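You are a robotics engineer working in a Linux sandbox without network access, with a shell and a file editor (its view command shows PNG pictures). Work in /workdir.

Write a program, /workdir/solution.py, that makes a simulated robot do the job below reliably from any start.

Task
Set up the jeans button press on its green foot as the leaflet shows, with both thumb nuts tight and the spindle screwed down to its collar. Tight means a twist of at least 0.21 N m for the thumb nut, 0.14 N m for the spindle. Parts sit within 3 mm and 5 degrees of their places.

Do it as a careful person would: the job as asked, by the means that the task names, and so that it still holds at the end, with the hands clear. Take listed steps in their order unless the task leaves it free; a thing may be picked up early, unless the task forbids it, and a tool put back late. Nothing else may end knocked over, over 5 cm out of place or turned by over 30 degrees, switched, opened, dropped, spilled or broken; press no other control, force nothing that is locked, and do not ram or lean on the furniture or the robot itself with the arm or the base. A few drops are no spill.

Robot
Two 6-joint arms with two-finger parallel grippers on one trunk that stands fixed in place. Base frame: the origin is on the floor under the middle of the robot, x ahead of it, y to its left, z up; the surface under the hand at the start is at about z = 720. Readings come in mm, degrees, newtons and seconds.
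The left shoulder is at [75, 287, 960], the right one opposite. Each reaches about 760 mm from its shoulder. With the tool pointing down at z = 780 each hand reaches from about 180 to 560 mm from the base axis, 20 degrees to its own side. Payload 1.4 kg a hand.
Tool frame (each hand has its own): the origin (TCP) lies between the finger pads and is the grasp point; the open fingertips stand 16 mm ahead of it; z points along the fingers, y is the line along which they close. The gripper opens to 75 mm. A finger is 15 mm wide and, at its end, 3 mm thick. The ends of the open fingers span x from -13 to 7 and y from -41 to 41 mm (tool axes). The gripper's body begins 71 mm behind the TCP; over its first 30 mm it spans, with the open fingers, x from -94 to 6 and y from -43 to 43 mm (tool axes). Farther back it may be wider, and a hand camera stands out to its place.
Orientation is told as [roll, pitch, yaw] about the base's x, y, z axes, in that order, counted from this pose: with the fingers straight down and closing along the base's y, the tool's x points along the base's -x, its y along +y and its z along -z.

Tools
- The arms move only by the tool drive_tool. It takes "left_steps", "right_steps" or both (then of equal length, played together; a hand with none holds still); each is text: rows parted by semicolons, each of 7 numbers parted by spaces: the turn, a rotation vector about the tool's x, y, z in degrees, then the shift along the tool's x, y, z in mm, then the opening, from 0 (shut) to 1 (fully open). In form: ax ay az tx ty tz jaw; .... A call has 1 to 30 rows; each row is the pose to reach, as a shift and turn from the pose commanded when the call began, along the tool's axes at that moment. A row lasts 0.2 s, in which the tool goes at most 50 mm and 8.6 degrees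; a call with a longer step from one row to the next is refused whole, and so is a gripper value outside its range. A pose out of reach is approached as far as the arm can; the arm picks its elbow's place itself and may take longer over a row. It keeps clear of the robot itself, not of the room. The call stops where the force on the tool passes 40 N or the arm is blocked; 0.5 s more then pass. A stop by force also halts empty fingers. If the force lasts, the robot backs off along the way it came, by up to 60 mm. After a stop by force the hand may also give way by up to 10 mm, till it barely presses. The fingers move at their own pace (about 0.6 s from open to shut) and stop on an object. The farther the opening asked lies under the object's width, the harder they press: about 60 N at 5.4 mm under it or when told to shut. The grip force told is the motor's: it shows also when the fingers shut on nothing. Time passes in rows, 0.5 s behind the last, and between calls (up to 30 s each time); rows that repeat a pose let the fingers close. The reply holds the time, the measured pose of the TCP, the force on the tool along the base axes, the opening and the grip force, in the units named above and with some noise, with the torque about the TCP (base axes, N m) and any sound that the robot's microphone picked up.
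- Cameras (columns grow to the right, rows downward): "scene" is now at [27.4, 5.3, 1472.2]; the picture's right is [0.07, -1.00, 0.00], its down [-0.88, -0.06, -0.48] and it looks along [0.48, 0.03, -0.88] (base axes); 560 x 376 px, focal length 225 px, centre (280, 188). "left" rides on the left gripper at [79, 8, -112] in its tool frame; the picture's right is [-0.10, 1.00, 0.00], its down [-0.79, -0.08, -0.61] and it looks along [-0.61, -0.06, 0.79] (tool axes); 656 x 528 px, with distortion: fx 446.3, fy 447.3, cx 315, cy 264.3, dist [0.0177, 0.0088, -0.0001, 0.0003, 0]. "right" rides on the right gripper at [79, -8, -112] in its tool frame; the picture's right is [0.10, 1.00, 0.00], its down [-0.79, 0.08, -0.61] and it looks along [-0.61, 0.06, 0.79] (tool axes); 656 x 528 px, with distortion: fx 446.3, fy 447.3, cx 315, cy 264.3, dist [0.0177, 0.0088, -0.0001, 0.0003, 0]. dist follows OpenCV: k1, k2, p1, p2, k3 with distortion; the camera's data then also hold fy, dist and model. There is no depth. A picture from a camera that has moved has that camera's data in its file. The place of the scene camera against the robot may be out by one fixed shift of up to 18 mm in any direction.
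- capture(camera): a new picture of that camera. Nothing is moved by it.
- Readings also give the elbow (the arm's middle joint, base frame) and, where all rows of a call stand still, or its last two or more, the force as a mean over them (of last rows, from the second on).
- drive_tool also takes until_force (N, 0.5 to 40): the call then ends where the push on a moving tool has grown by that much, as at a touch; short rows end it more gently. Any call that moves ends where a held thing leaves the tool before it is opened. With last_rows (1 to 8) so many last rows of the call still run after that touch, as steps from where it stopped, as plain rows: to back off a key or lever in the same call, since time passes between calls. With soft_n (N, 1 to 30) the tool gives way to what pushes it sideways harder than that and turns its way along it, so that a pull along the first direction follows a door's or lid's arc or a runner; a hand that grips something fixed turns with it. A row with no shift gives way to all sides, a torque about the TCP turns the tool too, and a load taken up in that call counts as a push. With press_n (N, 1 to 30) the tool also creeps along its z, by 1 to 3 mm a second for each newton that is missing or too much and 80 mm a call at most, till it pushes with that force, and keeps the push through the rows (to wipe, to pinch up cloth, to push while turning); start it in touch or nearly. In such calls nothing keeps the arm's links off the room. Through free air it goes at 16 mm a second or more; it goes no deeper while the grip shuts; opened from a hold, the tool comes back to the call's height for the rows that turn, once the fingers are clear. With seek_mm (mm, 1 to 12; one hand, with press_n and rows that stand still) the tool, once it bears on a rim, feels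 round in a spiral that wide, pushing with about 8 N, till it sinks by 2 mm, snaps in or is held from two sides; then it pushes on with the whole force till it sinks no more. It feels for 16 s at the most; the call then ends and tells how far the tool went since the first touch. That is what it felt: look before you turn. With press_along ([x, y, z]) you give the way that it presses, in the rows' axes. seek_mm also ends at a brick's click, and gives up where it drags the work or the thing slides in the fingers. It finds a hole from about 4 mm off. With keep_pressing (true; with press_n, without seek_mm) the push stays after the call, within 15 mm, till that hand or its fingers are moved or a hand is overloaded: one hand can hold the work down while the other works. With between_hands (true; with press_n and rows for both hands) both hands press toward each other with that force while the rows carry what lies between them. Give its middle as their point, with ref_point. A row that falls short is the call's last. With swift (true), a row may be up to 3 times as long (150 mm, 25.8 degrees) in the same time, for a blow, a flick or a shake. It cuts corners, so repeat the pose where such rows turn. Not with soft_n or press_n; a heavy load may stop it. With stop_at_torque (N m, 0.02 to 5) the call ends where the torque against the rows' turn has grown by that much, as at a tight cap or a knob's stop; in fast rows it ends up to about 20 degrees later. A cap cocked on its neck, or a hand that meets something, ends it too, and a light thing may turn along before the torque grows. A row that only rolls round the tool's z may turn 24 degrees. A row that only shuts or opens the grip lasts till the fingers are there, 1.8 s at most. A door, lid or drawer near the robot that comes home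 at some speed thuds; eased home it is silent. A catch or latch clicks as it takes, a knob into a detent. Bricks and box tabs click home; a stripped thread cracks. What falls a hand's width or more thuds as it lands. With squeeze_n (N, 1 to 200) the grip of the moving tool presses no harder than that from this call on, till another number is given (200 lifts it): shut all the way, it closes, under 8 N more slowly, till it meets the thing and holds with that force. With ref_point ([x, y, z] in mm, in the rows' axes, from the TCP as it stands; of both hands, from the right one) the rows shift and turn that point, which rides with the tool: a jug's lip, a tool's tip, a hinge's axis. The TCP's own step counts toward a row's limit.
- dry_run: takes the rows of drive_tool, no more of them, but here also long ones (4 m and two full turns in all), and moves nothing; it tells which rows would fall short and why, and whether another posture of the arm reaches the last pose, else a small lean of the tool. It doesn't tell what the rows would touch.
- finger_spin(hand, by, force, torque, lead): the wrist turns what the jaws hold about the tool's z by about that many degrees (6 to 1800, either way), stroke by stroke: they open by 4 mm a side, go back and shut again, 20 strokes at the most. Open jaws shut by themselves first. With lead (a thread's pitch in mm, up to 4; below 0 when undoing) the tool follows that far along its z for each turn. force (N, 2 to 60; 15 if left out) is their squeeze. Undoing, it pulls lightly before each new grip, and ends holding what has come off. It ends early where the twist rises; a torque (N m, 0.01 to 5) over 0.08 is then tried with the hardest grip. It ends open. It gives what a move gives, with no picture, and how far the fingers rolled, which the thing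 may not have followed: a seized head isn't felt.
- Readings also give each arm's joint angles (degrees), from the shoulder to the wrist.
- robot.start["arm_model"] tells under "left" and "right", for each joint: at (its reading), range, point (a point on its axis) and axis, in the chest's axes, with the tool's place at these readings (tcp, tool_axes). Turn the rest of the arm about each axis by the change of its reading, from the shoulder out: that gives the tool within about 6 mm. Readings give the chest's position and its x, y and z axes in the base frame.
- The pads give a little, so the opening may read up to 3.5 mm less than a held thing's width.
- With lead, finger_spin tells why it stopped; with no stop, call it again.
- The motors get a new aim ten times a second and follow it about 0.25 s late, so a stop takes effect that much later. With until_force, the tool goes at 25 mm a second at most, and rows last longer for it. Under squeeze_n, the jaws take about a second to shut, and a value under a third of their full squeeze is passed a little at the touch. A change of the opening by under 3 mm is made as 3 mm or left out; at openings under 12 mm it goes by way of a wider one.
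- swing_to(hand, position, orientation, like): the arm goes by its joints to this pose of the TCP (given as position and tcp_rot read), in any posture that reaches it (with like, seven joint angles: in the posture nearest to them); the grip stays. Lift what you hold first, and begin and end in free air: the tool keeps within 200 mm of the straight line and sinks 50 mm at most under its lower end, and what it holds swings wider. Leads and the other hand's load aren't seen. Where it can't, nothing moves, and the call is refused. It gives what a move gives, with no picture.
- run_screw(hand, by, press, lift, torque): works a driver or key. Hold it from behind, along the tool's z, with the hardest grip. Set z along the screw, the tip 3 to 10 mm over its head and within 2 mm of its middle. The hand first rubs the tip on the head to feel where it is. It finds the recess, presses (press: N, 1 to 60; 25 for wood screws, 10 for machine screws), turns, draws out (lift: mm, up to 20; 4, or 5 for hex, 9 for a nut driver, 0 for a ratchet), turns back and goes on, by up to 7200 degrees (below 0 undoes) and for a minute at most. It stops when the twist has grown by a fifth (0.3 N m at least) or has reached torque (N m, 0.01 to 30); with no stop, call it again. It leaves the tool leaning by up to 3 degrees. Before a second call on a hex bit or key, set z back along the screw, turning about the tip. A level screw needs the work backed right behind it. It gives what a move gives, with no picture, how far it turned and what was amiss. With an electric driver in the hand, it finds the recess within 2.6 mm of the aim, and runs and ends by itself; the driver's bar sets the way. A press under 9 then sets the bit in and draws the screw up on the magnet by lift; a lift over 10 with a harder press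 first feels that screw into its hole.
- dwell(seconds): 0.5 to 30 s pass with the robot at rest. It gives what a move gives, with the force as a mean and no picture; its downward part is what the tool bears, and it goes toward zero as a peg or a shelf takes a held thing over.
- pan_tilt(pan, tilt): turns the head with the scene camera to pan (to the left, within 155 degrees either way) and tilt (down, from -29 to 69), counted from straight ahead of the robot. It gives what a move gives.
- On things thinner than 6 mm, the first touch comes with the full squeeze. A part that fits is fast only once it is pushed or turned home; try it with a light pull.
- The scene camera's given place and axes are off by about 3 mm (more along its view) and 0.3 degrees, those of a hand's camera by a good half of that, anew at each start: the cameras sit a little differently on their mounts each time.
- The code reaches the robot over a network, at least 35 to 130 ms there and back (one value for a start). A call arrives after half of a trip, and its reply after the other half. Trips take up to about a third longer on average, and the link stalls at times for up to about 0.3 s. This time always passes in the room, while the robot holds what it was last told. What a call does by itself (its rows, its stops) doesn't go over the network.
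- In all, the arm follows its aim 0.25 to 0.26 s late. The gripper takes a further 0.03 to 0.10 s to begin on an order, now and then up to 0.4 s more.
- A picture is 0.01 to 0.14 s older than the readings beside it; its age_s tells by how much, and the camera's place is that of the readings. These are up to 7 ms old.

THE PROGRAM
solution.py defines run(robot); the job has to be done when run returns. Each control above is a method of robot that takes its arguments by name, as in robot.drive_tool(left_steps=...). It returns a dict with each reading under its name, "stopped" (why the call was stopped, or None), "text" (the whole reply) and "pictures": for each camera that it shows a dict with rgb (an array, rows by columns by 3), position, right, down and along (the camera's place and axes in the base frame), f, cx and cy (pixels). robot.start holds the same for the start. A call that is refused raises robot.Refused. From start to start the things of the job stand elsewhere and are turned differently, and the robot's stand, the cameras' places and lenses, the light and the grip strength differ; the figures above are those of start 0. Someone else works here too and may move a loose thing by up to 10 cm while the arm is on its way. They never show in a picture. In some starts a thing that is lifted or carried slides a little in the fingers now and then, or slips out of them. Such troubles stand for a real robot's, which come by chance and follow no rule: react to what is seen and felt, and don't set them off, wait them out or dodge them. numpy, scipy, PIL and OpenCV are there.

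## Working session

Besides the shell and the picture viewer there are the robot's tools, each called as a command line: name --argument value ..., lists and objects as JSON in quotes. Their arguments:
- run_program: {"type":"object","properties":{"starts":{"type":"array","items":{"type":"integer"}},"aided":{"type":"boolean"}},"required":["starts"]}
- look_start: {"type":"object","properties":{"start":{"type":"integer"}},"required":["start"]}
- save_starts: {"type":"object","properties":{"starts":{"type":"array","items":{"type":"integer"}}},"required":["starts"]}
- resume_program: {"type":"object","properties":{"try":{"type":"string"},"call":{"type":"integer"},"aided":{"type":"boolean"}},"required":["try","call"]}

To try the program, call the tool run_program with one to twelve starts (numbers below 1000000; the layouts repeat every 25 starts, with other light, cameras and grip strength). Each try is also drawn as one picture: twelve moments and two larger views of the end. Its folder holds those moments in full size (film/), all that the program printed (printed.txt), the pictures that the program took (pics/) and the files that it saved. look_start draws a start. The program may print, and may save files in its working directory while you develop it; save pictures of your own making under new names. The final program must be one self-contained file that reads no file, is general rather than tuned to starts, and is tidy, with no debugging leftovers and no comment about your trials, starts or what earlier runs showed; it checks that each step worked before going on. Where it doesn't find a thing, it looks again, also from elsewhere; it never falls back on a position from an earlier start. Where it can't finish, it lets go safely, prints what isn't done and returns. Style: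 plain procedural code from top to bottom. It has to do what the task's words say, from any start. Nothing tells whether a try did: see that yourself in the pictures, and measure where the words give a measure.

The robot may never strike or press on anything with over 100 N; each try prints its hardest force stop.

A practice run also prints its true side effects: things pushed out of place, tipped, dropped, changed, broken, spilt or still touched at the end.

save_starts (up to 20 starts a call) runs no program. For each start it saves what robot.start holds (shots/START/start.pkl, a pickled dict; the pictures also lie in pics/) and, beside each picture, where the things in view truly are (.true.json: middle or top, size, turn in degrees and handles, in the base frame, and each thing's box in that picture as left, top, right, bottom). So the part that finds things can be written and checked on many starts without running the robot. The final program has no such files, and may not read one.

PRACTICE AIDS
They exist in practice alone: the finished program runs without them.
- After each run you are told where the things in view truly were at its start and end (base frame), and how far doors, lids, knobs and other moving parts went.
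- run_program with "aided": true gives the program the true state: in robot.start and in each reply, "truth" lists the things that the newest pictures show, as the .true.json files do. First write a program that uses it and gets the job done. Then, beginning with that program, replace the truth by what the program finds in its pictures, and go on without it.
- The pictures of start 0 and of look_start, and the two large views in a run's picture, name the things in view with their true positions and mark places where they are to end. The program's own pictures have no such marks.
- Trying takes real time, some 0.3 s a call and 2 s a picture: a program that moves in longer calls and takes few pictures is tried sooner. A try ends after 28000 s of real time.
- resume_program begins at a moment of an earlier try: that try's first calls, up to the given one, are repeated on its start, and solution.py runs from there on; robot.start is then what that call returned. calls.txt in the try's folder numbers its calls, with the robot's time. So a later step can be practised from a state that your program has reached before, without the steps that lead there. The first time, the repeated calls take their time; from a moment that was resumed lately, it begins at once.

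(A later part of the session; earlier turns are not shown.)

```bash
cd /workdir; cat src/g_plan.py src/h_find.py
```

```text
# ---------------------------------------------------------------- choosing a grip

# below: how far the part hangs under its origin. pin: how much of that goes into a hole.
# period: the turn after which it looks the same (0: any). rims: the heights over its seat at which it has to
# find a hole or a post. leans: those at which it may come to rest after a fall. pitch: of its thread.
# tight: the twist that it needs, in N m. squeeze, turning: the grip for carrying and for turning it, in N.
# step: the turn between readings of the twist.
PARTS = {
    'die': dict(below=13, pin=13, period=0, squeeze=200, mass=0.08, rims=(12.5,), colour='black', leans=(0, 90, 30, 65, 180)),
    'sleeve': dict(below=0, pin=0, period=0, squeeze=15, mass=0.02, rims=(98, 70), colour='red', leans=(0, 90)),
    'plate': dict(below=12, pin=0, period=180, squeeze=200, mass=0.5, rims=(62, 33.5), colour='steel', leans=(0, 90, 180)),
    'bridge': dict(below=0, pin=0, period=180, squeeze=200, mass=0.55, rims=(29,), colour='green', leans=(0, 90, 180)),
    'nut': dict(below=0, pin=0, period=0, squeeze=30, mass=0.07, rims=(11,), colour='brass', leans=(0, 90, 60, 180),
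                pitch=1.25, tight=0.21, turning=45, step=30),
    'spindle': dict(below=45, pin=45, period=60, squeeze=200, mass=0.12, rims=(45,), colour='black', leans=(0, 77, 107, 180),
                    pitch=1.5, tight=0.14, turning=9, step=15),
}


def grip(name, width, tip, period=0, shift=0.0, roll=0.0):
    """A way to hold a part: its width there, the fingertips' height over its origin, the turn after which the
    grip fits again, how far it lies toward the part's near end and how far the tool leans sideways."""
    return dict(name=name, width=width, tip=tip, period=period, shift=shift, roll=roll, release=5 + abs(roll) / 2)


GRIPS = {g['name']: g for g in (grip('die', 28, 3), grip('sleeve', 26, 23), grip('plate', 32, 0, 180),
                                grip('bridge', 32, 4, 180), grip('nut', 28, 5.5), grip('spindle', 46, 22, 60))}
# These serve for a part that lies too far or too cramped for the usual grip.
OTHER_GRIPS = [grip('bridge', 28, 19), grip('plate', 32, 0, 180, shift=48), grip('plate', 32, 0, 180, shift=57),
               grip('plate', 35, 1.5, 180, roll=24), grip('plate', 35, 1.5, 180, roll=-24),
               grip('sleeve', 26, 28, shift=4), grip('sleeve', 26, 2)]
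THREAD = 8.0   # the height over their seats at which the nuts and the spindle meet their threads
PAD_MIDDLE = np.array([0.0, 0.0, 8.0])
PAD_OVER_TIP = 8.6
SPARE_GAP = 18.0
TILTS = range(5, 56, 5)


def gripper_points(gap):
    """Points on the surface of the fingers, the body, the wrist and the camera, in the tool's frame."""
    if gap not in STATE['clouds']:
        points = []
        for z in np.linspace(16, -58, 22):
            back = np.interp(-z, [-16, -13.5, 5, 26, 42, 55], [-4, -7, -22, -40, -60, -94])
            front = np.interp(-z, [-16, -12], [4, 7])
            thick = np.interp(-z, [-16, -2, 15, 22, 36, 58], [3, 4.7, 8, 11, 18, 28])
            for x in np.linspace(back, front, int((front - back) / 5) + 2):
                across = np.linspace(0, thick, int(thick / 5) + 2 if x in (back, front) else 2)
                points += [(x, side * (gap / 2 + y), z) for side in (-1, 1) for y in across]
        points += [(x, y, -58) for x in np.arange(-94, 8, 6) for y in np.arange(-gap / 2, gap / 2, 6)]
        points += [(x, y, z) for z in (-71, -85, -101) for x in np.linspace(-94, 6, 15) for y in np.linspace(-43, 43, 13)
                   if x in (-94, 6) or abs(y) == 43]
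        points += [(-44 + 36 * np.cos(a), 36 * np.sin(a), z) for z in range(-110, -210, -12) for a in np.arange(0, 6.2, 0.3)]
        points += [(x, y, -108) for x in range(0, 66, 7) for y in (-16, -8, 0, 8, 16)]
        points += [(x, y, z) for x in range(64, 104, 7) for y in range(-24, 25, 8) for z in (-102, -118, -134)]
        STATE['clouds'][gap] = np.array(points, float)
    return STATE['clouds'][gap]


def beside(points, p):
    """How far points lie to the side of a prism."""
    return np.hypot(*np.maximum(np.abs(points[:, :2] - p['at']) - p['core'], 0).T) - p['radius']


def distance_to(points, things):
    return np.min([beside(apply(inv(place), points), p) for model, place in things for p in model], axis=0)


def clearance(T, gap, things):
    """The least distance between the gripper at T and the things, or the table beyond the fingertips."""
    local = gripper_points(round(gap))
    points = apply(T, local)
    low, tall = (distances[tuple(cells(points).T)] for distances in STATE['surroundings'])
    least = min(points[local[:, 2] < -40, 2].min() - TABLE - 4, np.maximum(low, points[:, 2] - TABLE - 45).min(), tall.min() - 8)
    for model, place in things:
        top = place[2, 3] + max(p['z'][1] for p in model)
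        near = points[(points[:, 2] < top + 12) & (np.hypot(*(points[:, :2] - place[:2, 3]).T) < 130)]
        if len(near):
            near = apply(inv(place), near)
            for p in model:
                if p['kind'] != 'hole':
                    least = min(least, np.maximum(beside(near, p), near[:, 2] - p['z'][1]).min())
    return least


def grip_pose(how, place, yaw, tilt):
    """The tool's pose that holds the part at place. The tilt counts from the part's axis."""
    R = aim(0, tilt)
    T = pose(R, [-how['shift'], 0, how['tip'] + PAD_OVER_TIP] - R @ PAD_MIDDLE)
    across = about(2, yaw)[:, 1] @ place[:3, :3]
    frame = place @ flat(z=7, yaw=np.degrees(np.arctan2(-across[0], across[1])))
    T = frame @ pose(about(0, how['roll']), 0) @ flat(z=-7) @ T
    if lean_of(place) > 20:
        tips = lowest(how['name'], place) + (8.5 if lean_of(place) < 160 else 2)
        T[2, 3] += max(0, tips + PAD_OVER_TIP - apply(T, PAD_MIDDLE)[2])
    return T


def grip_yaws(how, place):
    """The tool's yaws at which the grip fits the part. A round part that lies is held across its axis."""
    if 20 < lean_of(place) < 160 and PARTS[how['name']]['period'] != 180:
        return np.degrees(np.arctan2(place[1, 2], place[0, 2])) + np.array([0, 180])
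    return yaw_of(place) + np.arange(0, 360, how['period'] or 10)


def points_down(T):
    return T[2, 2] < -0.5 and abs(T[2, 1]) < 0.6


def ease(hand, T, rise, gap, things):
    """Rates a tool pose, with the way up from it: 0 where it can't be used, 1 where all is roomy."""
    spare = min(room(hand, T), room(hand, flat(z=rise) @ T)) if points_down(T) else 0
    if spare <= 0:
        return 0.0
    free = clearance(T, gap, things)
    return float(ramp(spare, -8, 24) * ramp(free, 0.5, 4) * ramp(free, -20, 8))


def behind_post(hand, T, place):
    """Whether a post hides a part at place from the hand's camera."""
    ray = apply(inv(foot_place()), np.linspace(place[:3, 3], apply(T, STATE['mount'][hand][:3, 3]), 20))
    ray = ray[(ray[:, 2] < STUD_TOP) & (np.hypot(*(ray - ray[0])[:, :2].T) > 25)]
    return bool((np.hypot(np.abs(ray[:, 0]) - POST_X, ray[:, 1]) < 17).any())


def best_yaw(hand, how, place, tilt, rise, spare_gap, things):
    """The easiest way to hold a part at place with this tilt: (ease, yaw)."""
    rated = []
    for yaw in grip_yaws(how, place):
        off = abs(wrap(yaw - heading(hand, place[:3, 3])))
        T = grip_pose(how, place, yaw, tilt)
        rating = ease(hand, T, rise, how['width'] + spare_gap, things) if off < 135 else 0
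        if rating and not how['period'] and behind_post(hand, T, place):
            rating *= 0.3
        rated.append((rating * (1 - off / 600), yaw))
    return max(rated)


def stroke_range(hand, how, place, tilt, rise, things):
    """The widest range of yaws through which the hand can turn a part at place: (from, to), clockwise."""
    best, start = (0, 0), None
    for yaw in heading(hand, place[:3, 3]) + np.arange(110, -111, -10):
        if ease(hand, grip_pose(how, place, yaw, tilt), rise, how['width'] + 14, things) < 0.4:
            start = None
        else:
            start = yaw if start is None else start
            best = max(best, (start, yaw), key=lambda r: r[0] - r[1])
    return best


def grips_for(name, tilts=TILTS, usual=15):
    """Each grip for a part, with each hand and tilt. Rated best are the usual grip and tilt, and what has not failed."""
    ways = []
    for how, hand, tilt in product([GRIPS[name]] + OTHER_GRIPS, SIDE, tilts):
        if how['name'] == name:
            failures = sum(hand == plan['hand'] and abs(tilt - plan['tilt']) < 10 for plan in STATE['tried'])
            rating = (1 if how is GRIPS[name] else 0.35) * (1 - abs(abs(tilt) - usual) / 120) * 0.7 ** failures
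            ways.append(dict(name=name, how=how, hand=hand, tilt=tilt, ease=rating))
    return ways


def ways_to_seat(name, seat):
    """The grips with which the part can be put on its seat, with their ease and the tool's yaw there."""
    rise, things, seat, ways = PARTS[name]['rims'][0] + 15, press_things() + loose_things(), foot_place() @ seat, []
    for way in grips_for(name):
        how, hand, tilt = way['how'], way['hand'], way['tilt']
        if name == 'nut':
            yaw, last = stroke_range(hand, how, seat, tilt, rise, things)
            rating = float(ramp(yaw - last, 30, 130) * ramp(yaw - last, -900, 220))
        elif how is GRIPS[name] or name == 'plate':
            free = dict(how, period=0) if name == 'spindle' else how
            rating, yaw = best_yaw(hand, free, flat(z=3) @ seat, tilt, rise, how['release'], things)
        else:
            continue
        if rating:
            ways.append(dict(way, ease=way['ease'] * rating, seat_yaw=yaw))
    return ways


def plan_grip(place, ways):
    """The best of these ways for a part that lies at place, with the tool's yaw there. None if there is none."""
    things = press_things() + loose_things(but=place)
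    best = dict(ease=0.0)
    for way in sorted(ways, key=lambda way: -way['ease']):
        if way['ease'] > best['ease']:
            rating, yaw = best_yaw(way['hand'], way['how'], place, way['tilt'], PARTS[way['name']]['below'] + 25, SPARE_GAP, things)
            if rating * way['ease'] > best['ease']:
                best = dict(way, ease=rating * way['ease'], yaw=yaw)
    return best if best['ease'] else None


def free_spots(name, hand):
    """Points on the table with room around them for this part, those within easy reach of both hands first."""
    need = 105 if PARTS[name]['period'] else 65
    spots = np.array([(x, y, TABLE) for x in range(290, 560, 30) for y in range(-420, 421, 30)], float)
    spare = np.minimum(STATE['surroundings'][0][tuple(cells(spots).T)], distance_to(spots, press_things() + loose_things()))
    cost = np.hypot(spots[:, 0] - 360, spots[:, 1] / 2) + 6 * np.maximum(need - spare, 0)
    usable = (spare > need - 30) & (np.hypot(*(spots - arm_base(hand))[:, :2].T) < 520)
    return [spots[i] for i in np.argsort(cost) if usable[i]][:24:3]


def plan_down(plan, T, lean, onward):
    """For a part that the tool holds at T: a pose of the tool that puts it on the table at about this lean,
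    where one of the onward ways (if any are given) can take it. None if there is none."""
    name, hand, held = plan['name'], plan['hand'], plan['held']
    things, across = press_things() + loose_things(but=T @ held), about(2, yaw_of(T))[:, 1]
    tipped = [pose(turn(angle * across), 0) @ T for angle in sorted(range(-100, 101, 5), key=abs)]
    tipped = sorted((U for U in tipped if abs(lean_of(U @ held) - lean) < 12), key=lambda U: abs(lean_of(U @ held) - lean) // 2)
    for U in filter(points_down, tipped):
        for spot, swing in product(free_spots(name, hand), (0, -30, 30, -60, 60, -90, 90, -120, 120)):
            R = about(2, heading(hand, spot) + swing - yaw_of(U))
            down = resting_on(name, R @ (U @ held)[:3, :3], spot) @ inv(held)
            if ease(hand, flat(z=-4) @ down, 40, plan['how']['width'] + SPARE_GAP, things) > 0.45:
                then = plan_grip(resting_on(name, R @ (tipped[0] @ held)[:3, :3], spot), onward)
                if not onward or (then and then['ease'] > 0.1):
                    return down
    return None


def plan_relay(name, place, ways):
    """A way to put a part down again so that it lies better: upright where one of these ways can take it, else on its
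    side and ready to be raised. None if there is none."""
    lean, stands = lean_of(place), name != 'spindle'
    tilts = TILTS if lean < 20 else range(-175, 181, 5)
    plans = filter(None, (plan_grip(place, [way]) for way in grips_for(name, tilts, lean)))
    plans = sorted(plans, key=lambda plan: -plan['ease'])
    goals = [(0, ways)] * stands
    if lean > 20 and PARTS[name]['period'] != 180:
        goals.append((PARTS[name]['leans'][1], grips_for(name, range(-40, 51, 5)) if stands else ways))
    for (lean, onward), plan in product(goals, plans):
        T = grip_pose(plan['how'], place, plan['yaw'], plan['tilt'])
        down = plan_down(dict(plan, held=inv(T) @ place), T, lean, onward)
        if down is not None:
            return dict(plan, down=down, ease=0.01 * plan['ease'])
    return None


def plan_take(name, place, ways):
    """The best way to take a part at place. One that has fallen over is stood up first, if it can stand."""
    direct = plan_grip(place, ways) if lean_of(place) < 45 or name == 'spindle' else None
    return direct or plan_relay(name, place, ways)


def viewpoint(hand, point, yaw, tilt, z):
    """A tool pose at height z from which the camera sees point just beyond the fingertips."""
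    R = aim(yaw, tilt)
    seat = STATE['mount'][hand]
    ray, eye = R @ seat[:3, :3] @ [0, -0.22, 1], R @ seat[:3, 3]
    return pose(R, point - eye + ray * (z + eye[2] - point[2]) / ray[2])


def best_viewpoint(hand, point, yaw, tilt, z):
    """The viewpoint within reach that is nearest to this yaw and tilt."""
    ahead = heading(hand, point)
    options = [(abs(wrap(y - yaw)) + 2 * abs(t - tilt), y, t) for y in [yaw, *(ahead + np.arange(-90, 91, 15))]
               for t in range(0, 45, 5)]
    for _, y, t in sorted(options):
        T = viewpoint(hand, point, y, t, z)
        if room(hand, T) > 8 and clearance(T, FULL_GAP, []) > 12:
            return T
    return None



# ---------------------------------------------------------------- what stands where

KIT = {'bridge': 1, 'sleeve': 2, 'nut': 2, 'block': 1, 'rest': 1}
HEAD_POSES = ((0, 58), (22, 52), (-22, 52), (0, 66))


def fitted_names():
    return [name for name, _ in STATE['fitted']]


def press_things():
    """The foot and the parts that are on it, as (model, place)."""
    foot = foot_place()
    return [(MODELS['foot'], foot)] + [(MODELS[name], foot @ seat) for name, seat in STATE['fitted']]


def loose_things(but=None):
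    """The things on the table as (model, place), but for the part at one place."""
    return [(model_of(name), place) for _, name, place in STATE['loose']
            if but is None or apart(place, but) > 15 or name == 'block' or (name == 'rest' and 'plate' in STATE['taken'])]


def head_view(pan, tilt):
    for hand in SIDE:
        park(hand)
    if STATE['head'] != (pan, tilt):
        STATE['reply'], STATE['head'] = STATE['robot'].pan_tilt(pan=pan, tilt=tilt), (pan, tilt)
    view = prepare(STATE['robot'].capture(camera='scene')['pictures']['scene'])
    view['camera'] = STATE['head shift'] @ view['camera']
    keep('scene', view)  #D
    return view


def best_kit(seen):
    """The likeliest sightings of the things that are not yet on the press."""
    seen = [s for s in sorted(seen, key=lambda s: -s[0]) if np.abs(apply(inv(foot_place()), s[2][:3, 3])[:2] / [100, 50]).max() > 1]
    return [s for name, count in KIT.items() for s in [s for s in seen if s[1] == name][:count - fitted_names().count(name)]]


def note(view, shrink):
    """Notes the loose things in a view. Those out of its sight, as behind the press, stay as they were noted."""
    press = np.max([silhouette(view, model, place) for model, place in press_things()], axis=0)
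    unseen = grown(press, 2 * shrink) | view['hidden']

    def in_sight(place):
        point = apply(inv(view['camera']) @ place, [(0, 0, 10)])
        column, row = project(view, point)[0].round().astype(int)
        return point[0, 2] > 0 and 8 < row < press.shape[0] - 8 and 8 < column < press.shape[1] - 8 and not unseen[row, column]

    seen = [s for s in sightings(view, shrink) if in_sight(s[2])]
    kept = [s for s in STATE['loose'] if not in_sight(s[2]) and all(apart(s[2], new[2]) > 24 for new in seen)]
    STATE['loose'] = best_kit(seen + [(0.9 * likeness, name, place) for likeness, name, place in kept])
    say('survey', *['%s %.2f %s' % (n[:6], l, T[:2, 3].round()) for l, n, T in STATE['loose']])  #D


def forget(name, place):
    STATE['loose'] = [s for s in STATE['loose'] if s[1] != name or apart(s[2], place) > 24]


def look_at(point, z, swing=0):
    """A view of a point from the hand that is nearer to it, or None."""
    for hand in sorted(SIDE, key=lambda hand: np.linalg.norm(point - arm_base(hand))):
        T = best_viewpoint(hand, point, heading(hand, point) + swing * SIDE[hand], 10, z)
        if T is not None:
            park(other(hand))
            travel(hand, T, FULL_GAP)
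            return look(hand)
    return None


def views():
    """Views of the table with how far to shrink them: from the head, then from the hands, first behind the press."""
    for pan, tilt in HEAD_POSES:
        yield head_view(pan, tilt), 1
    x, y = foot_place()[:2, 3]
    for point in [(x + 110, y + 60), (x + 110, y - 60)] + [(x, y) for y in (300, 0, -300) for x in (300, 540)]:
        view = look_at(np.array([*point, TABLE]), TABLE + 260)
        if view:
            yield view, 4


def hide_lookalikes(view, name):
    """Masks what has the part's colour on other things."""
    for model, place in press_things() + [(model_of(thing, name), place) for _, thing, place in STATE['loose'] if thing != name]:
        same = [p for p in model if p['colour'] == PARTS[name]['colour'] and p['kind'] == 'solid']
        if same and (inv(view['camera']) @ place)[2, 3] > 60:
            view['hidden'] = view['hidden'] | grown(silhouette(view, same, place), 8)


def agreement(view, name, place):
    """How well the part's colours and edges at about this place agree with a view: 2 is perfect."""
    found = fit(view, MODELS[name], place, [1.5] * 3 + [2] * 3, reaches=(6, 4, 3, 2))
    return search(view, MODELS[name], found['place'], 2)[0] + found['share'] * found['good'] / (found['good'] + 25)


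def poses_near(view, name, point, levels, span):
    """The likeliest poses of the part near a point, at rest on one of the levels: (agreement, pose), the best first."""
    field, period, found = edge_field(view), PARTS[name]['period'], []
    for lean, level in product(PARTS[name]['leans'], levels):
        yaws = range(0, 360 if lean % 180 else max(period, 1), 6 if period == 180 else 12)
        starts = [resting_on(name, about(2, yaw) @ about(0, lean), np.r_[point[:2], level]) for yaw in yaws]
        seen = sorted((search_edges(view, field, MODELS[name], start, span) for start in starts), key=lambda s: -s[0])
        for _, start in seen[:3 if period else 6]:
            place = fit(view, MODELS[name], start, [8, 8, 3, 6, 6, 8], reaches=(10, 8, 6, 4, 3, 2))['place']
            found.append((agreement(view, name, place), place))
    return sorted(found, key=lambda f: -f[0])[:12]


def any_pose(name, seat, point):
    """Looks from two sides for the part near a point, however it lies. Returns its pose, or None."""
    levels = TABLE + np.array([0, 12, 24] + [seat[2, 3]] * bool(apart(flat(*point), foot_place()) < 110 and seat[2, 3] > 30))
    seen, places = [], []
    for swing, span in ((0, 90), (-70, 40)):
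        view = look_at(np.r_[point[:2], max(point[2], TABLE + 10)], max(clear_height(), point[2] + 110), swing)
        if view is None:
            return None
        hide_lookalikes(view, name)
        found = poses_near(view, name, point, levels, span)
        say('  any', name, point, [(round(a, 2), round(lean_of(T)), round(lowest(name, T) - TABLE)) for a, T in found[:4]])  #D
        if not seen and found[0][0] < 1.05:
            return None
        seen, places, point = seen + [view], places + [place for _, place in found], middle_of(name, found[0][1])
    rating, place = max(((sum(agreement(view, name, T) for view in seen), T) for T in places), key=lambda f: f[0])
    say('  best', round(rating, 2), middle_of(name, place), 'lean', lean_of(place), 'low', lowest(name, place), 'TRUE', truth(name))  #D
    if lean_of(place) < 7:
        place = resting_on(name, about(2, yaw_of(place)), np.r_[middle_of(name, place)[:2], lowest(name, place)])
    if lowest(name, place) < TABLE + 3:
        place[2, 3] += TABLE - lowest(name, place)
    return place if rating > 2.1 else None


def clues(view, name):
    """Points at which a lost part may be: where it was last, in its holder, at patches of its colour, and round about."""
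    last, colour = STATE['last'], PARTS[name]['colour'].replace('brass', 'warm')
    home, inside = HOLDERS.get(name, (None, None))
    homes = [(place @ inside)[:3, 3] for _, thing, place in STATE['loose'] if thing == home]
    patches = [middle for seen, middle, area in blobs(view) if seen == colour and 100 < area < (9000 if PARTS[name]['period'] else 2600)]
    patches.sort(key=lambda point: sum(np.linalg.norm(point - near) for near in last))
    return last + homes + patches[:5] + [near + apply(flat(yaw=yaw), [75, 0, 0]) for near in last for yaw in range(0, 360, 60)]


def whereabouts(name, seat):
    """Looks round until the part shows. Returns the places of such parts."""
    looked = []
    for view, shrink in views():
        note(view, shrink)
        if not STATE['lost']:
            wanted, inside = holder(name)
            places = [place @ inside for _, noted, place in STATE['loose'] if noted == wanted]
            if places:
                return places
            continue
        for point in clues(view, name):
            if all(np.hypot(*(point - old)[:2]) > 30 for old in looked):
                looked.append(point)
                STATE['astray'] = any_pose(name, seat, point)
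                if STATE['astray'] is not None:
                    STATE['taken'].add(name)
                    forget(name, flat(*middle_of(name, STATE['astray'])))
                    return [STATE['astray']]
    STATE['lost'] = True
    raise Trouble('it is nowhere to be seen')


def see_foot(hand, first):
    """Measures the foot with the hand's camera and adds that to the calibration."""
    view = look(hand)
    _, place = search(view, MODELS['foot'], foot_place(), 120 if first else 40, (-6, 0, 6) if first else (0,), 4)
    found = fit(view, MODELS['foot'], place, [30, 30, 30, 8, 8, 8], reaches=(20, 14, 10, 6, 4, 3, 2))
    say('  foot', hand, round(found['share'], 2), found['good'], untwist(inv(foot_place()) @ found['place']))  #D
    if found['share'] < 0.5 or found['good'] < 80:
        return False
    STATE['foot views'].append((hand, view['joints'] - STATE['errors'][OFFSETS[hand]],
                                inv(view['camera']) @ found['place'], found['info']))
    solve_errors()
    return True


def calibrate(hand):
    """Looks at the foot from several sides, which tells where the hand and its camera truly are."""
    good = 0
    for swing, tilt, higher in ((0, 15, 30), (-35, 35, 0), (-75, 10, 0), (-20, 0, 20), (35, 35, 0), (75, 10, 0),
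                                (0, 25, 60), (-50, 20, 60), (50, 20, 60), (0, 35, 20)):
        middle = apply(foot_place(), [0, 0, 25])
        T = best_viewpoint(hand, middle, heading(hand, middle) + swing, tilt, clear_height() + higher)
        if T is not None and good < 6:
            try:
                travel(hand, T, FULL_GAP)
            except Trouble:
                continue
            good += see_foot(hand, good == 0)
    park(hand)
    if good < 3:
        raise Trouble('the %s camera does not make out the foot' % hand)


def find_foot():
    for pan, tilt in HEAD_POSES:
        view = head_view(pan, tilt)
        seen = sightings(view)
        feet = [place for _, name, place in seen if name == 'foot']
        if feet:
            break
    else:
        raise Trouble('the foot is nowhere to be seen')
    STATE['foot'] = feet[0]
    kit = [(MODELS['foot'], STATE['foot'])] + [(model_of(name), place) for _, name, place in best_kit(seen)]
    STATE['surroundings'] = map_surroundings(view, kit)
    for hand in SIDE:
        calibrate(hand)
    STATE['head shift'] = flat(*(foot_place()[:2, 3] - STATE['foot'][:2, 3]))
    view['camera'] = STATE['head shift'] @ view['camera']
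    STATE['surroundings'] = map_surroundings(view, [(model, STATE['head shift'] @ place) for model, place in kit])
    note(view, 1)
    say('errors', STATE['errors'], 'foot', foot_place()[:3, 3])  #D
```

```bash
cd /workdir; cat src/i_take.py src/j_put.py
```

```text
# ---------------------------------------------------------------- taking a part

def post_mask(view, place):
    """The mask of the view, widened by a post that stands between the camera and place."""
    hidden, eye = view['hidden'].copy(), view['camera']
    for post in (foot_place() @ flat(side * POST_X) for side in (-1, 1)):
        if 20 < apart(post, place) and apart(post, eye) < apart(place, eye) and apply(inv(eye) @ post, [0, 0, 110])[2] > 25:
            hidden |= grown(silhouette(view, POST, post), 5)
    return hidden


def hiding(view, place, things):
    """The mask of the view, widened by the things that stand between the camera and place."""
    hidden = view['hidden'].copy()
    eye = view['camera']
    for model, where in things:
        if apart(where, place) > 40 and apart(where, eye) < apart(place, eye) and apply(inv(eye), where[:3, 3])[2] > 90:
            hidden |= grown(silhouette(view, model, where), 3)
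    return hidden


def find_near(view, model, expected, span, yaws, sigma, things):
    """The better of two fits: one from the expected place, one from where the colours look most like the model."""
    likeness, start = search(view, model, expected, span, yaws, 4 if span > 40 and len(yaws) > 1 else 2)
    fits = [fit(view, model, T, sigma, reaches=(12, 8, 6, 4, 3, 2), hidden=hiding(view, T, things)) for T in (start, expected)]
    found = max(fits, key=lambda f: f['good'] * f['share'])
    say('  near', round(likeness, 2), [(round(float(f["share"]), 2), f["good"]) for f in fits], found['place'][:3, 3], untwist(inv(expected) @ found['place']))  #D
    if likeness + found['share'] < 1 or found['share'] < 0.4 or found['good'] < 25:
        raise Trouble('it is not where it was seen')
    return found['place']


def locate(hand, name, expected, span):
    """Measures and notes a part, or the holder that it is in, near the expected place. Returns the places of both."""
    view, period, noted = look(hand), PARTS[name]['period'], STATE['astray'] is None
    seen_as, inside = holder(name)
    forget(seen_as, expected)
    STATE['astray'], STATE['last'] = None, [middle_of(name, expected @ inside)]
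    things, tipping = press_things() + loose_things(), 6 if lean_of(expected) > 3 else 0.3
    yaws = (-8, -4, 0, 4, 8) if period or seen_as != name else (0,)
    place = find_near(view, model_of(seen_as), expected, span, yaws, [8, 8, 2.5, tipping, tipping, 5], things)
    if noted:
        STATE['loose'].append((1.0, seen_as, place))
    else:
        STATE['astray'] = place
    if seen_as == name:
        return place, place
    yaws = {0: (0,), 60: range(-30, 30, 10), 180: (-4, 0, 4)}[period]
    part = find_near(view, upper(name), place @ inside, 16, yaws, [2, 2, 1, 0.3, 0.3, 5], things)
    return place, part if name == 'plate' else place @ inside @ flat(yaw=yaw_of(inv(place @ inside) @ part))


def holds(plan):
    hand = plan['hand']
    return STATE['reply'][hand + '_gripper_force'] > 2 and abs(gap_of(hand) - plan['how']['width'] + 1) < 5.5


def in_hand(view, plan, sigma):
    """Measures how the part lies in the tool's frame, also after it has slid. Returns the share of its edges that fit."""
    if not holds(plan):
        raise Trouble('it is not in the fingers')
    name, held = plan['name'], plan['held']
    place = view['tool'] @ held
    hidden = post_mask(view, place)
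    best = fit(view, MODELS[name], place, [sigma] * 3 + [0.7 * sigma] * 3, reaches=(8, 6, 4, 3, 2), hidden=hidden)
    if best['share'] < 0.6:
        for drop, pivot in ((3, 0), (7, 0), (11, 0), (15, 0), (0, 6), (0, -6), (7, 6), (7, -6), (0, 14), (0, -14)):
            start = flat(z=-drop) @ view['tool'] @ twist([0, 0, 0, 0, pivot, 0]) @ held
            found = fit(view, MODELS[name], start, [3] * 5 + [0.7 * sigma], reaches=(12, 8, 6, 4, 3, 2), hidden=hidden)
            if found['good'] > max(1.15 * best['good'] + 5, 25):
                best = found
    plan['held'] = inv(view['tool']) @ best['place']
    say('  in hand', name, round(best['share'], 2), best['good'], untwist(inv(held) @ plan['held']), 'y', plan['held'][1, 3].round(1))  #D
    return best['share']


def pick_up(plan, place):
    """Looks at the part from near by, grips it and lifts it. Notes its pose in the tool's frame."""
    name, hand, how = plan['name'], plan['hand'], plan['how']
    stand = place @ inv(holder(name)[1])
    swing = (0, 25, -25)[len(STATE['tried']) % 3]
    T = best_viewpoint(hand, stand[:3, 3] + [0, 0, 15], plan['yaw'] + swing, 5, max(clear_height(), stand[2, 3] + 100))
    if T is None:
        raise Trouble('no hand can look at it')
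    park(other(hand))
    travel(hand, T, FULL_GAP)
    stand, place = locate(hand, name, stand, 60)
    things = press_things() + loose_things(but=place)
    rating, yaw = best_yaw(hand, how, place, plan['tilt'], PARTS[name]['below'] + 25, SPARE_GAP, things)
    plan['yaw'] = yaw if rating else plan['yaw']
    goal = grip_pose(how, place, plan['yaw'], plan['tilt'])
    if room(hand, goal) < -6:
        raise Trouble('it is out of reach')
    travel(hand, raised(hand, goal, goal[2, 3] + 42), higher=-25)
    stand, place = locate(hand, name, stand, 24)
    plan['yaw'] = min(grip_yaws(how, place), key=lambda yaw: abs(wrap(yaw - plan['yaw'])))
    goal = grip_pose(how, place, plan['yaw'], plan['tilt'])
    move(hand, flat(z=22) @ goal, how['width'] + SPARE_GAP)
    come_down(hand, goal, PAD_MIDDLE, 1.2)
    if apart(tool(hand), goal) > 6 or tool(hand)[2, 3] > goal[2, 3] + 4.5:
        raise Trouble('the fingers did not get round it')
    plan['held'], STATE['plan'], STATE['astray'] = inv(tool(hand)) @ place, plan, None
    set_fingers(hand, 0, PARTS[name]['squeeze'])
    plan['held'] = inv(tool(hand)) @ place
    say('  gripped', gap_of(hand), STATE['reply'][hand + '_gripper_force'], untwist(inv(goal) @ tool(hand)))  #D
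    if not holds(plan):
        raise Trouble('the fingers shut beside it')
    STATE['load'][hand] = PARTS[name]['mass']
    STATE['taken'].add(name)
    forget(name, place)
    move(hand, flat(z=PARTS[name]['below'] + 22) @ tool(hand), step=8)
    if in_hand(look(hand), plan, 2) < 0.35:
        raise Trouble('it sits askew in the fingers')


def take(name, seat):
    """Picks the part up so that it can go on its seat. One that lies badly is first set down elsewhere."""
    for _ in range(5):
        places = whereabouts(name, seat) if STATE['astray'] is None else [STATE['astray']]
        ways = ways_to_seat(name, seat)
        plans = [(plan_take(name, place, ways), place) for place in places]
        if not any(plan for plan, _ in plans):
            break
        plan, place = max((pair for pair in plans if pair[0]), key=lambda pair: pair[0]['ease'])
        say('plan', {k: v for k, v in plan.items() if k not in ('how', 'down')}, list(plan['how'].values())[1:], *([plan['down'][:3, 3], plan['down'][:3, 2] * 10] if 'down' in plan else []))  #D
        try:
            pick_up(plan, place)
        finally:
            STATE['tried'].append(plan)
        if 'down' not in plan:
            plan['seat'] = seat
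            return plan
        set_down(plan)
    STATE['astray'] = None
    raise Trouble('no hand can take it to its place')


# ---------------------------------------------------------------- putting a part on the press

# Sliding a leaning part over its rim until it drops in. Each stage: the lean, the shift along the slide,
# the height over the rim, the push along the slide, the push down, and the wiggle about the vertical.
SLIDE = np.array([(10, -3.5, 4, 0, 0, 0), (10, -3.5, -0.5, 0, 3, 0), (10, 1.5, -3, 2.5, 3, 0), (7, 1.5, -4, 2.5, 3, 2),
                  (0, 0.5, -7, 1.2, 3, 0)])


def on_press(name, seat):
    """A fitted part's prisms. But for the bridge, the parts sit loosely, so they only hide the foot."""
    model = moved(MODELS[name], seat[0, 3], seat[2, 3])
    if name == 'bridge':
        return model[:3]
    return [dict(p, kind='cover') for p in model if p['kind'] != 'hole']


def see_press(view, plan, place, sigma):
    """Measures where the foot shows in this view, past the part at place."""
    name, foot = plan['name'], plan['foot']
    model = MODELS['foot'] + [p for fitted, seat in STATE['fitted'] for p in on_press(fitted, seat)]
    shadow = grown(silhouette(view, MODELS[name], place), 4)
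    top = (inv(foot) @ place)[2, 3] + MODELS[name][0]['z'][1]
    if name in ('plate', 'sleeve') and top < STUD_TOP - 4:
        for side in (-1, 1):
            shadow &= ~grown(silhouette(view, [rod(side * POST_X, 4, top + 3, STUD_TOP, 'steel')], foot), 5)
    found = fit(view, model, foot, [sigma] * 3 + [0.12, 0.12, 0.15], reaches=(8, 6, 4, 3, 2), hidden=view['hidden'] | shadow)
    say('  press', round(found['share'], 2), found['good'], untwist(inv(foot) @ found['place']))  #D
    if found['share'] > 0.55:
        plan['foot'] = found['place']


def holding_at(plan, yaw=None):
    """The tool's pose with which the held part is on its seat."""
    seat, held = plan['foot'] @ plan['seat'], plan['held']
    turn_by = (plan['seat_yaw'] if yaw is None else yaw) - yaw_of(seat @ inv(held))
    if PARTS[plan['name']]['period'] == 180:
        turn_by = 180 * round(turn_by / 180)
    return seat @ flat(yaw=turn_by) @ inv(held)


def rise_of(plan):
    """How high the held part is over its seat."""
    return (inv(plan['foot'] @ plan['seat']) @ tool(plan['hand']) @ plan['held'])[2, 3]


def measure(plan, sigma):
    view = look(plan['hand'])
    in_hand(view, plan, 1)
    see_press(view, plan, view['tool'] @ plan['held'], sigma)


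def carry(plan, goal):
    """Takes the held part over everything to a pose of the tool."""
    travel(plan['hand'], goal, higher=PARTS[plan['name']]['below'] + plan['how']['tip'])


def bring(plan, rise):
    """Carries the part to a place over its seat from which the hand's camera sees the posts."""
    plan['foot'] = foot_place()
    over = flat(z=rise + 14) @ holding_at(plan)
    aside = over[:2, 1] * 34 * (PARTS[plan['name']]['period'] == 180)
    views = [flat(*(side * aside)) @ over for side in (1, -1)]
    carry(plan, raised(plan['hand'], max(views, key=lambda T: room(plan['hand'], T)), 0))
    measure(plan, 2)


def mouth_of(plan):
    """The point of the held part that first meets the press, in the tool's frame."""
    return apply(plan['held'], [0, 0, -PARTS[plan['name']]['pin']])


def line_up(plan, rise, looks=2):
    """Holds the part at rise over its seat, in line with it."""
    hand = plan['hand']
    for _ in range(looks):
        come_down(hand, flat(z=rise) @ holding_at(plan), mouth_of(plan), 0.8, 2)
        measure(plan, 0.7)
        off = miss(hand, flat(z=rise) @ holding_at(plan), mouth_of(plan))
        say('   lined', pose_error(tool(hand), flat(z=rise) @ holding_at(plan), mouth_of(plan)))  #D
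        if off < 1.3:
            return
    if off > 6:
        raise Trouble('it does not come in line with its place')


def steer(plan, path, force=(0, 0, 0)):
    stopped = follow(plan['hand'], path, force=force)
    if stopped or not holds(plan):
        raise Trouble(stopped or 'it has slipped out of the fingers')


def sink(plan, rise):
    """Goes down toward rise over the seat, in short steps, until it is blocked."""
    start = rise_of(plan)
    levels = np.linspace(start, rise, int(np.ceil(max(start - rise, 1) / 5.5)) + 1)
    for high, low in zip(levels, levels[1:]):
        steer(plan, [flat(z=z) @ holding_at(plan) for z in np.linspace(high, low, 4)[1:]])
        if rise_of(plan) > low + 4:
            break
    rep(plan, '  sunk to %d' % rise)  #D


def leaning(plan, way, lean, along, rise, yaw=0.0):
    """The tool's pose with which the part leans toward way about its mouth, which lies along way from its seat."""
    T = holding_at(plan)
    mouth = apply(T, mouth_of(plan))
    return pose(turn(lean * np.cross([0, 0, 1], way)) @ about(2, yaw), mouth + along * way + [0, 0, rise]) @ flat(*-mouth) @ T


def resting(name):
    """How high the part comes to rest over its seat before it is turned."""
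    return THREAD if 'pitch' in PARTS[name] else 0.0


def slide_ways(plan, rim):
    """The ways in which the part may lean for a slide. Best are roomy ones along the view, where pictures tell least."""
    rated = []
    for yaw in (0, 180) if PARTS[plan['name']]['period'] == 180 else range(0, 360, 45):
        across = yaw_of(plan['foot']) + 90 if PARTS[plan['name']]['period'] == 180 else yaw_of(holding_at(plan))
        way = apply(flat(yaw=across + yaw), [1, 0, 0])
        rating = ease(plan['hand'], leaning(plan, way, SLIDE[0, 0], 0, rim - 4), 18, plan['how']['width'], press_things())
        rated.append((rating * (0.3 + np.cos(np.radians(yaw)) ** 2), way))
    say('  ways', np.array([r for r, _ in rated]) * 10)  #D
    best = max(rating for rating, _ in rated)
    return [way for rating, way in sorted(rated, key=lambda r: -r[0]) if rating > 0.4 * best]


def slide_in(plan, rim, way):
    """Slides the leaning part over the rim, so that the pin's low edge dips into the hole and is led in."""
    forward, rest = 1 if PARTS[plan['name']]['pin'] else -1, resting(plan['name'])
    come_down(plan['hand'], leaning(plan, way, SLIDE[0, 0], forward * SLIDE[0, 1], rim + SLIDE[0, 2]), mouth_of(plan), 1.2, 2)
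    for stage, (start, end) in enumerate(zip(SLIDE, SLIDE[1:])):
        if stage == 3 and rise_of(plan) > max(rim - 3, rest + 3):
            steer(plan, [leaning(plan, way, start[0], 0, rim + z) for z in (0, 4, 8)])
            return False
        path, forces = [], []
        for share in np.arange(1, 9) / 8:
            lean, along, rise, ahead, down, wiggle = start + (end - start) * share
            path.append(leaning(plan, way, lean, forward * along, max(rim + rise, rest - 1), wiggle * np.sin(2 * np.pi * share)))
            forces.append(forward * ahead * way - [0, 0, down])
        steer(plan, path, forces)
        rep(plan, '   slide')  #D
    return True


def pass_rim(plan, rim):
    """Gets the part's mouth past a rim: straight down if it will go, else by sliding it there."""
    line_up(plan, rim + 4)
    sink(plan, rim - 7)
    if rise_of(plan) < max(rim - 4.5, resting(plan['name']) + 2):
        return
    for way in (slide_ways(plan, rim) * 6)[:6]:
        line_up(plan, rim + 5, 1)
        if slide_in(plan, rim, way):
            return
    raise Trouble('it does not go into its place')


def work_down(plan):
    """Takes the part down to where it rests, and rocks it where it binds."""
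    rise = resting(plan['name'])
    ways = [apply(flat(yaw=yaw), [1, 0, 0]) for yaw in range(0, 360, 45)]
    for rock in (0, 1.2, 1.2, 1.8, 1.8, 2.4, 2.4):
        sink(plan, rise - 1)
        level = rise_of(plan) - 2
        steer(plan, [leaning(plan, way, rock, 0, level) for way in ways] + [leaning(plan, ways[0], 0, 0, level)], [0, 0, -4])
        measure(plan, 0.5)
        rep(plan, '  pushed')  #D
        if rise_of(plan) < 1.4 * rise + 2.2:
            return
    raise Trouble('it sticks short of its place')


def let_go(plan, spare_gap):
    """Takes the push off the part, opens the fingers and lifts them clear of it."""
    hand = plan['hand']
    STATE['load'][hand] = 0.0
    follow(hand, [tool(hand)])
    set_fingers(hand, plan['how']['width'] + spare_gap)
    STATE['plan'] = None
    move(hand, raised(hand, tool(hand), tool(hand)[2, 3] + 25), step=10)


def set_down(plan):
    """Puts the held part on the table. It will be looked for there."""
    name, hand, down = plan['name'], plan['hand'], plan['down']
    carry(plan, flat(z=30) @ down)
    in_hand(look(hand), plan, 2)
    down = flat(z=TABLE - lowest(name, down @ plan['held'])) @ down
    come_down(hand, flat(z=7) @ down, tolerance=3, tries=2)
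    follow(hand, line(tool(hand), flat(z=-3) @ down, 2), force=[0, 0, -2])
    STATE['lost'], STATE['last'] = True, [middle_of(name, tool(hand) @ plan['held'])]
    say('  set down, lowest', lowest(name, tool(hand) @ plan['held']), 'lean', lean_of(tool(hand) @ plan['held']))  #D
    let_go(plan, SPARE_GAP)


def seen_on_seat(view, plan, rises):
    """Looks in the view for the part at about these heights over its seat. Returns its pose against the seat, or None."""
    name = plan['name']
    see_press(view, plan, flat(z=rises[0]) @ plan['foot'] @ plan['seat'], 1)
    seat, period = plan['foot'] @ plan['seat'], PARTS[name]['period']
    sigma = [1.5, 1.5, 4, 2, 2, {0: 0.01, 60: 8, 180: 1.5}[period]]
    fits = [fit(view, upper(name), seat @ flat(z=rise, yaw=yaw), sigma, reaches=(10, 8, 6, 4, 3, 2), hidden=post_mask(view, seat))
            for rise in rises for yaw in (range(0, 60, 12) if period == 60 else [0])]
    found = max(fits, key=lambda f: f['share'] * (f['good'] > 15))
    say('  seen', name, round(found['share'], 2), found['good'], untwist(inv(seat) @ found['place']), 'TRUE', [t for t in truth(name) if np.hypot(*(t[0][:2] - seat[:2, 3])) < 30])  #D
    return inv(seat) @ found['place'] if found['share'] > 0.42 and found['good'] > 15 else None


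def seen_in_line(plan, rise):
    """The part's pose against its seat, where it has to stand in line with it."""
    for _ in range(2):
        seen = seen_on_seat(look(plan['hand']), plan, [rise])
        if seen is not None and apart(seen, flat()) < 3.5 and lean_of(seen) < 5:
            return seen
    raise Trouble('it is not to be seen in its place')


def put_on(plan):
    """Lowers the held part into its hole or over its posts, and lets go."""
    rims, rest = PARTS[plan['name']]['rims'], resting(plan['name'])
    bring(plan, rims[0] + 4)
    for rim in rims:
        pass_rim(plan, rim)
    work_down(plan)
    let_go(plan, plan['how']['release'])
    if seen_in_line(plan, rest)[2, 3] > 1.4 * rest + 3.5:
        raise Trouble('it stands short of its place')
```

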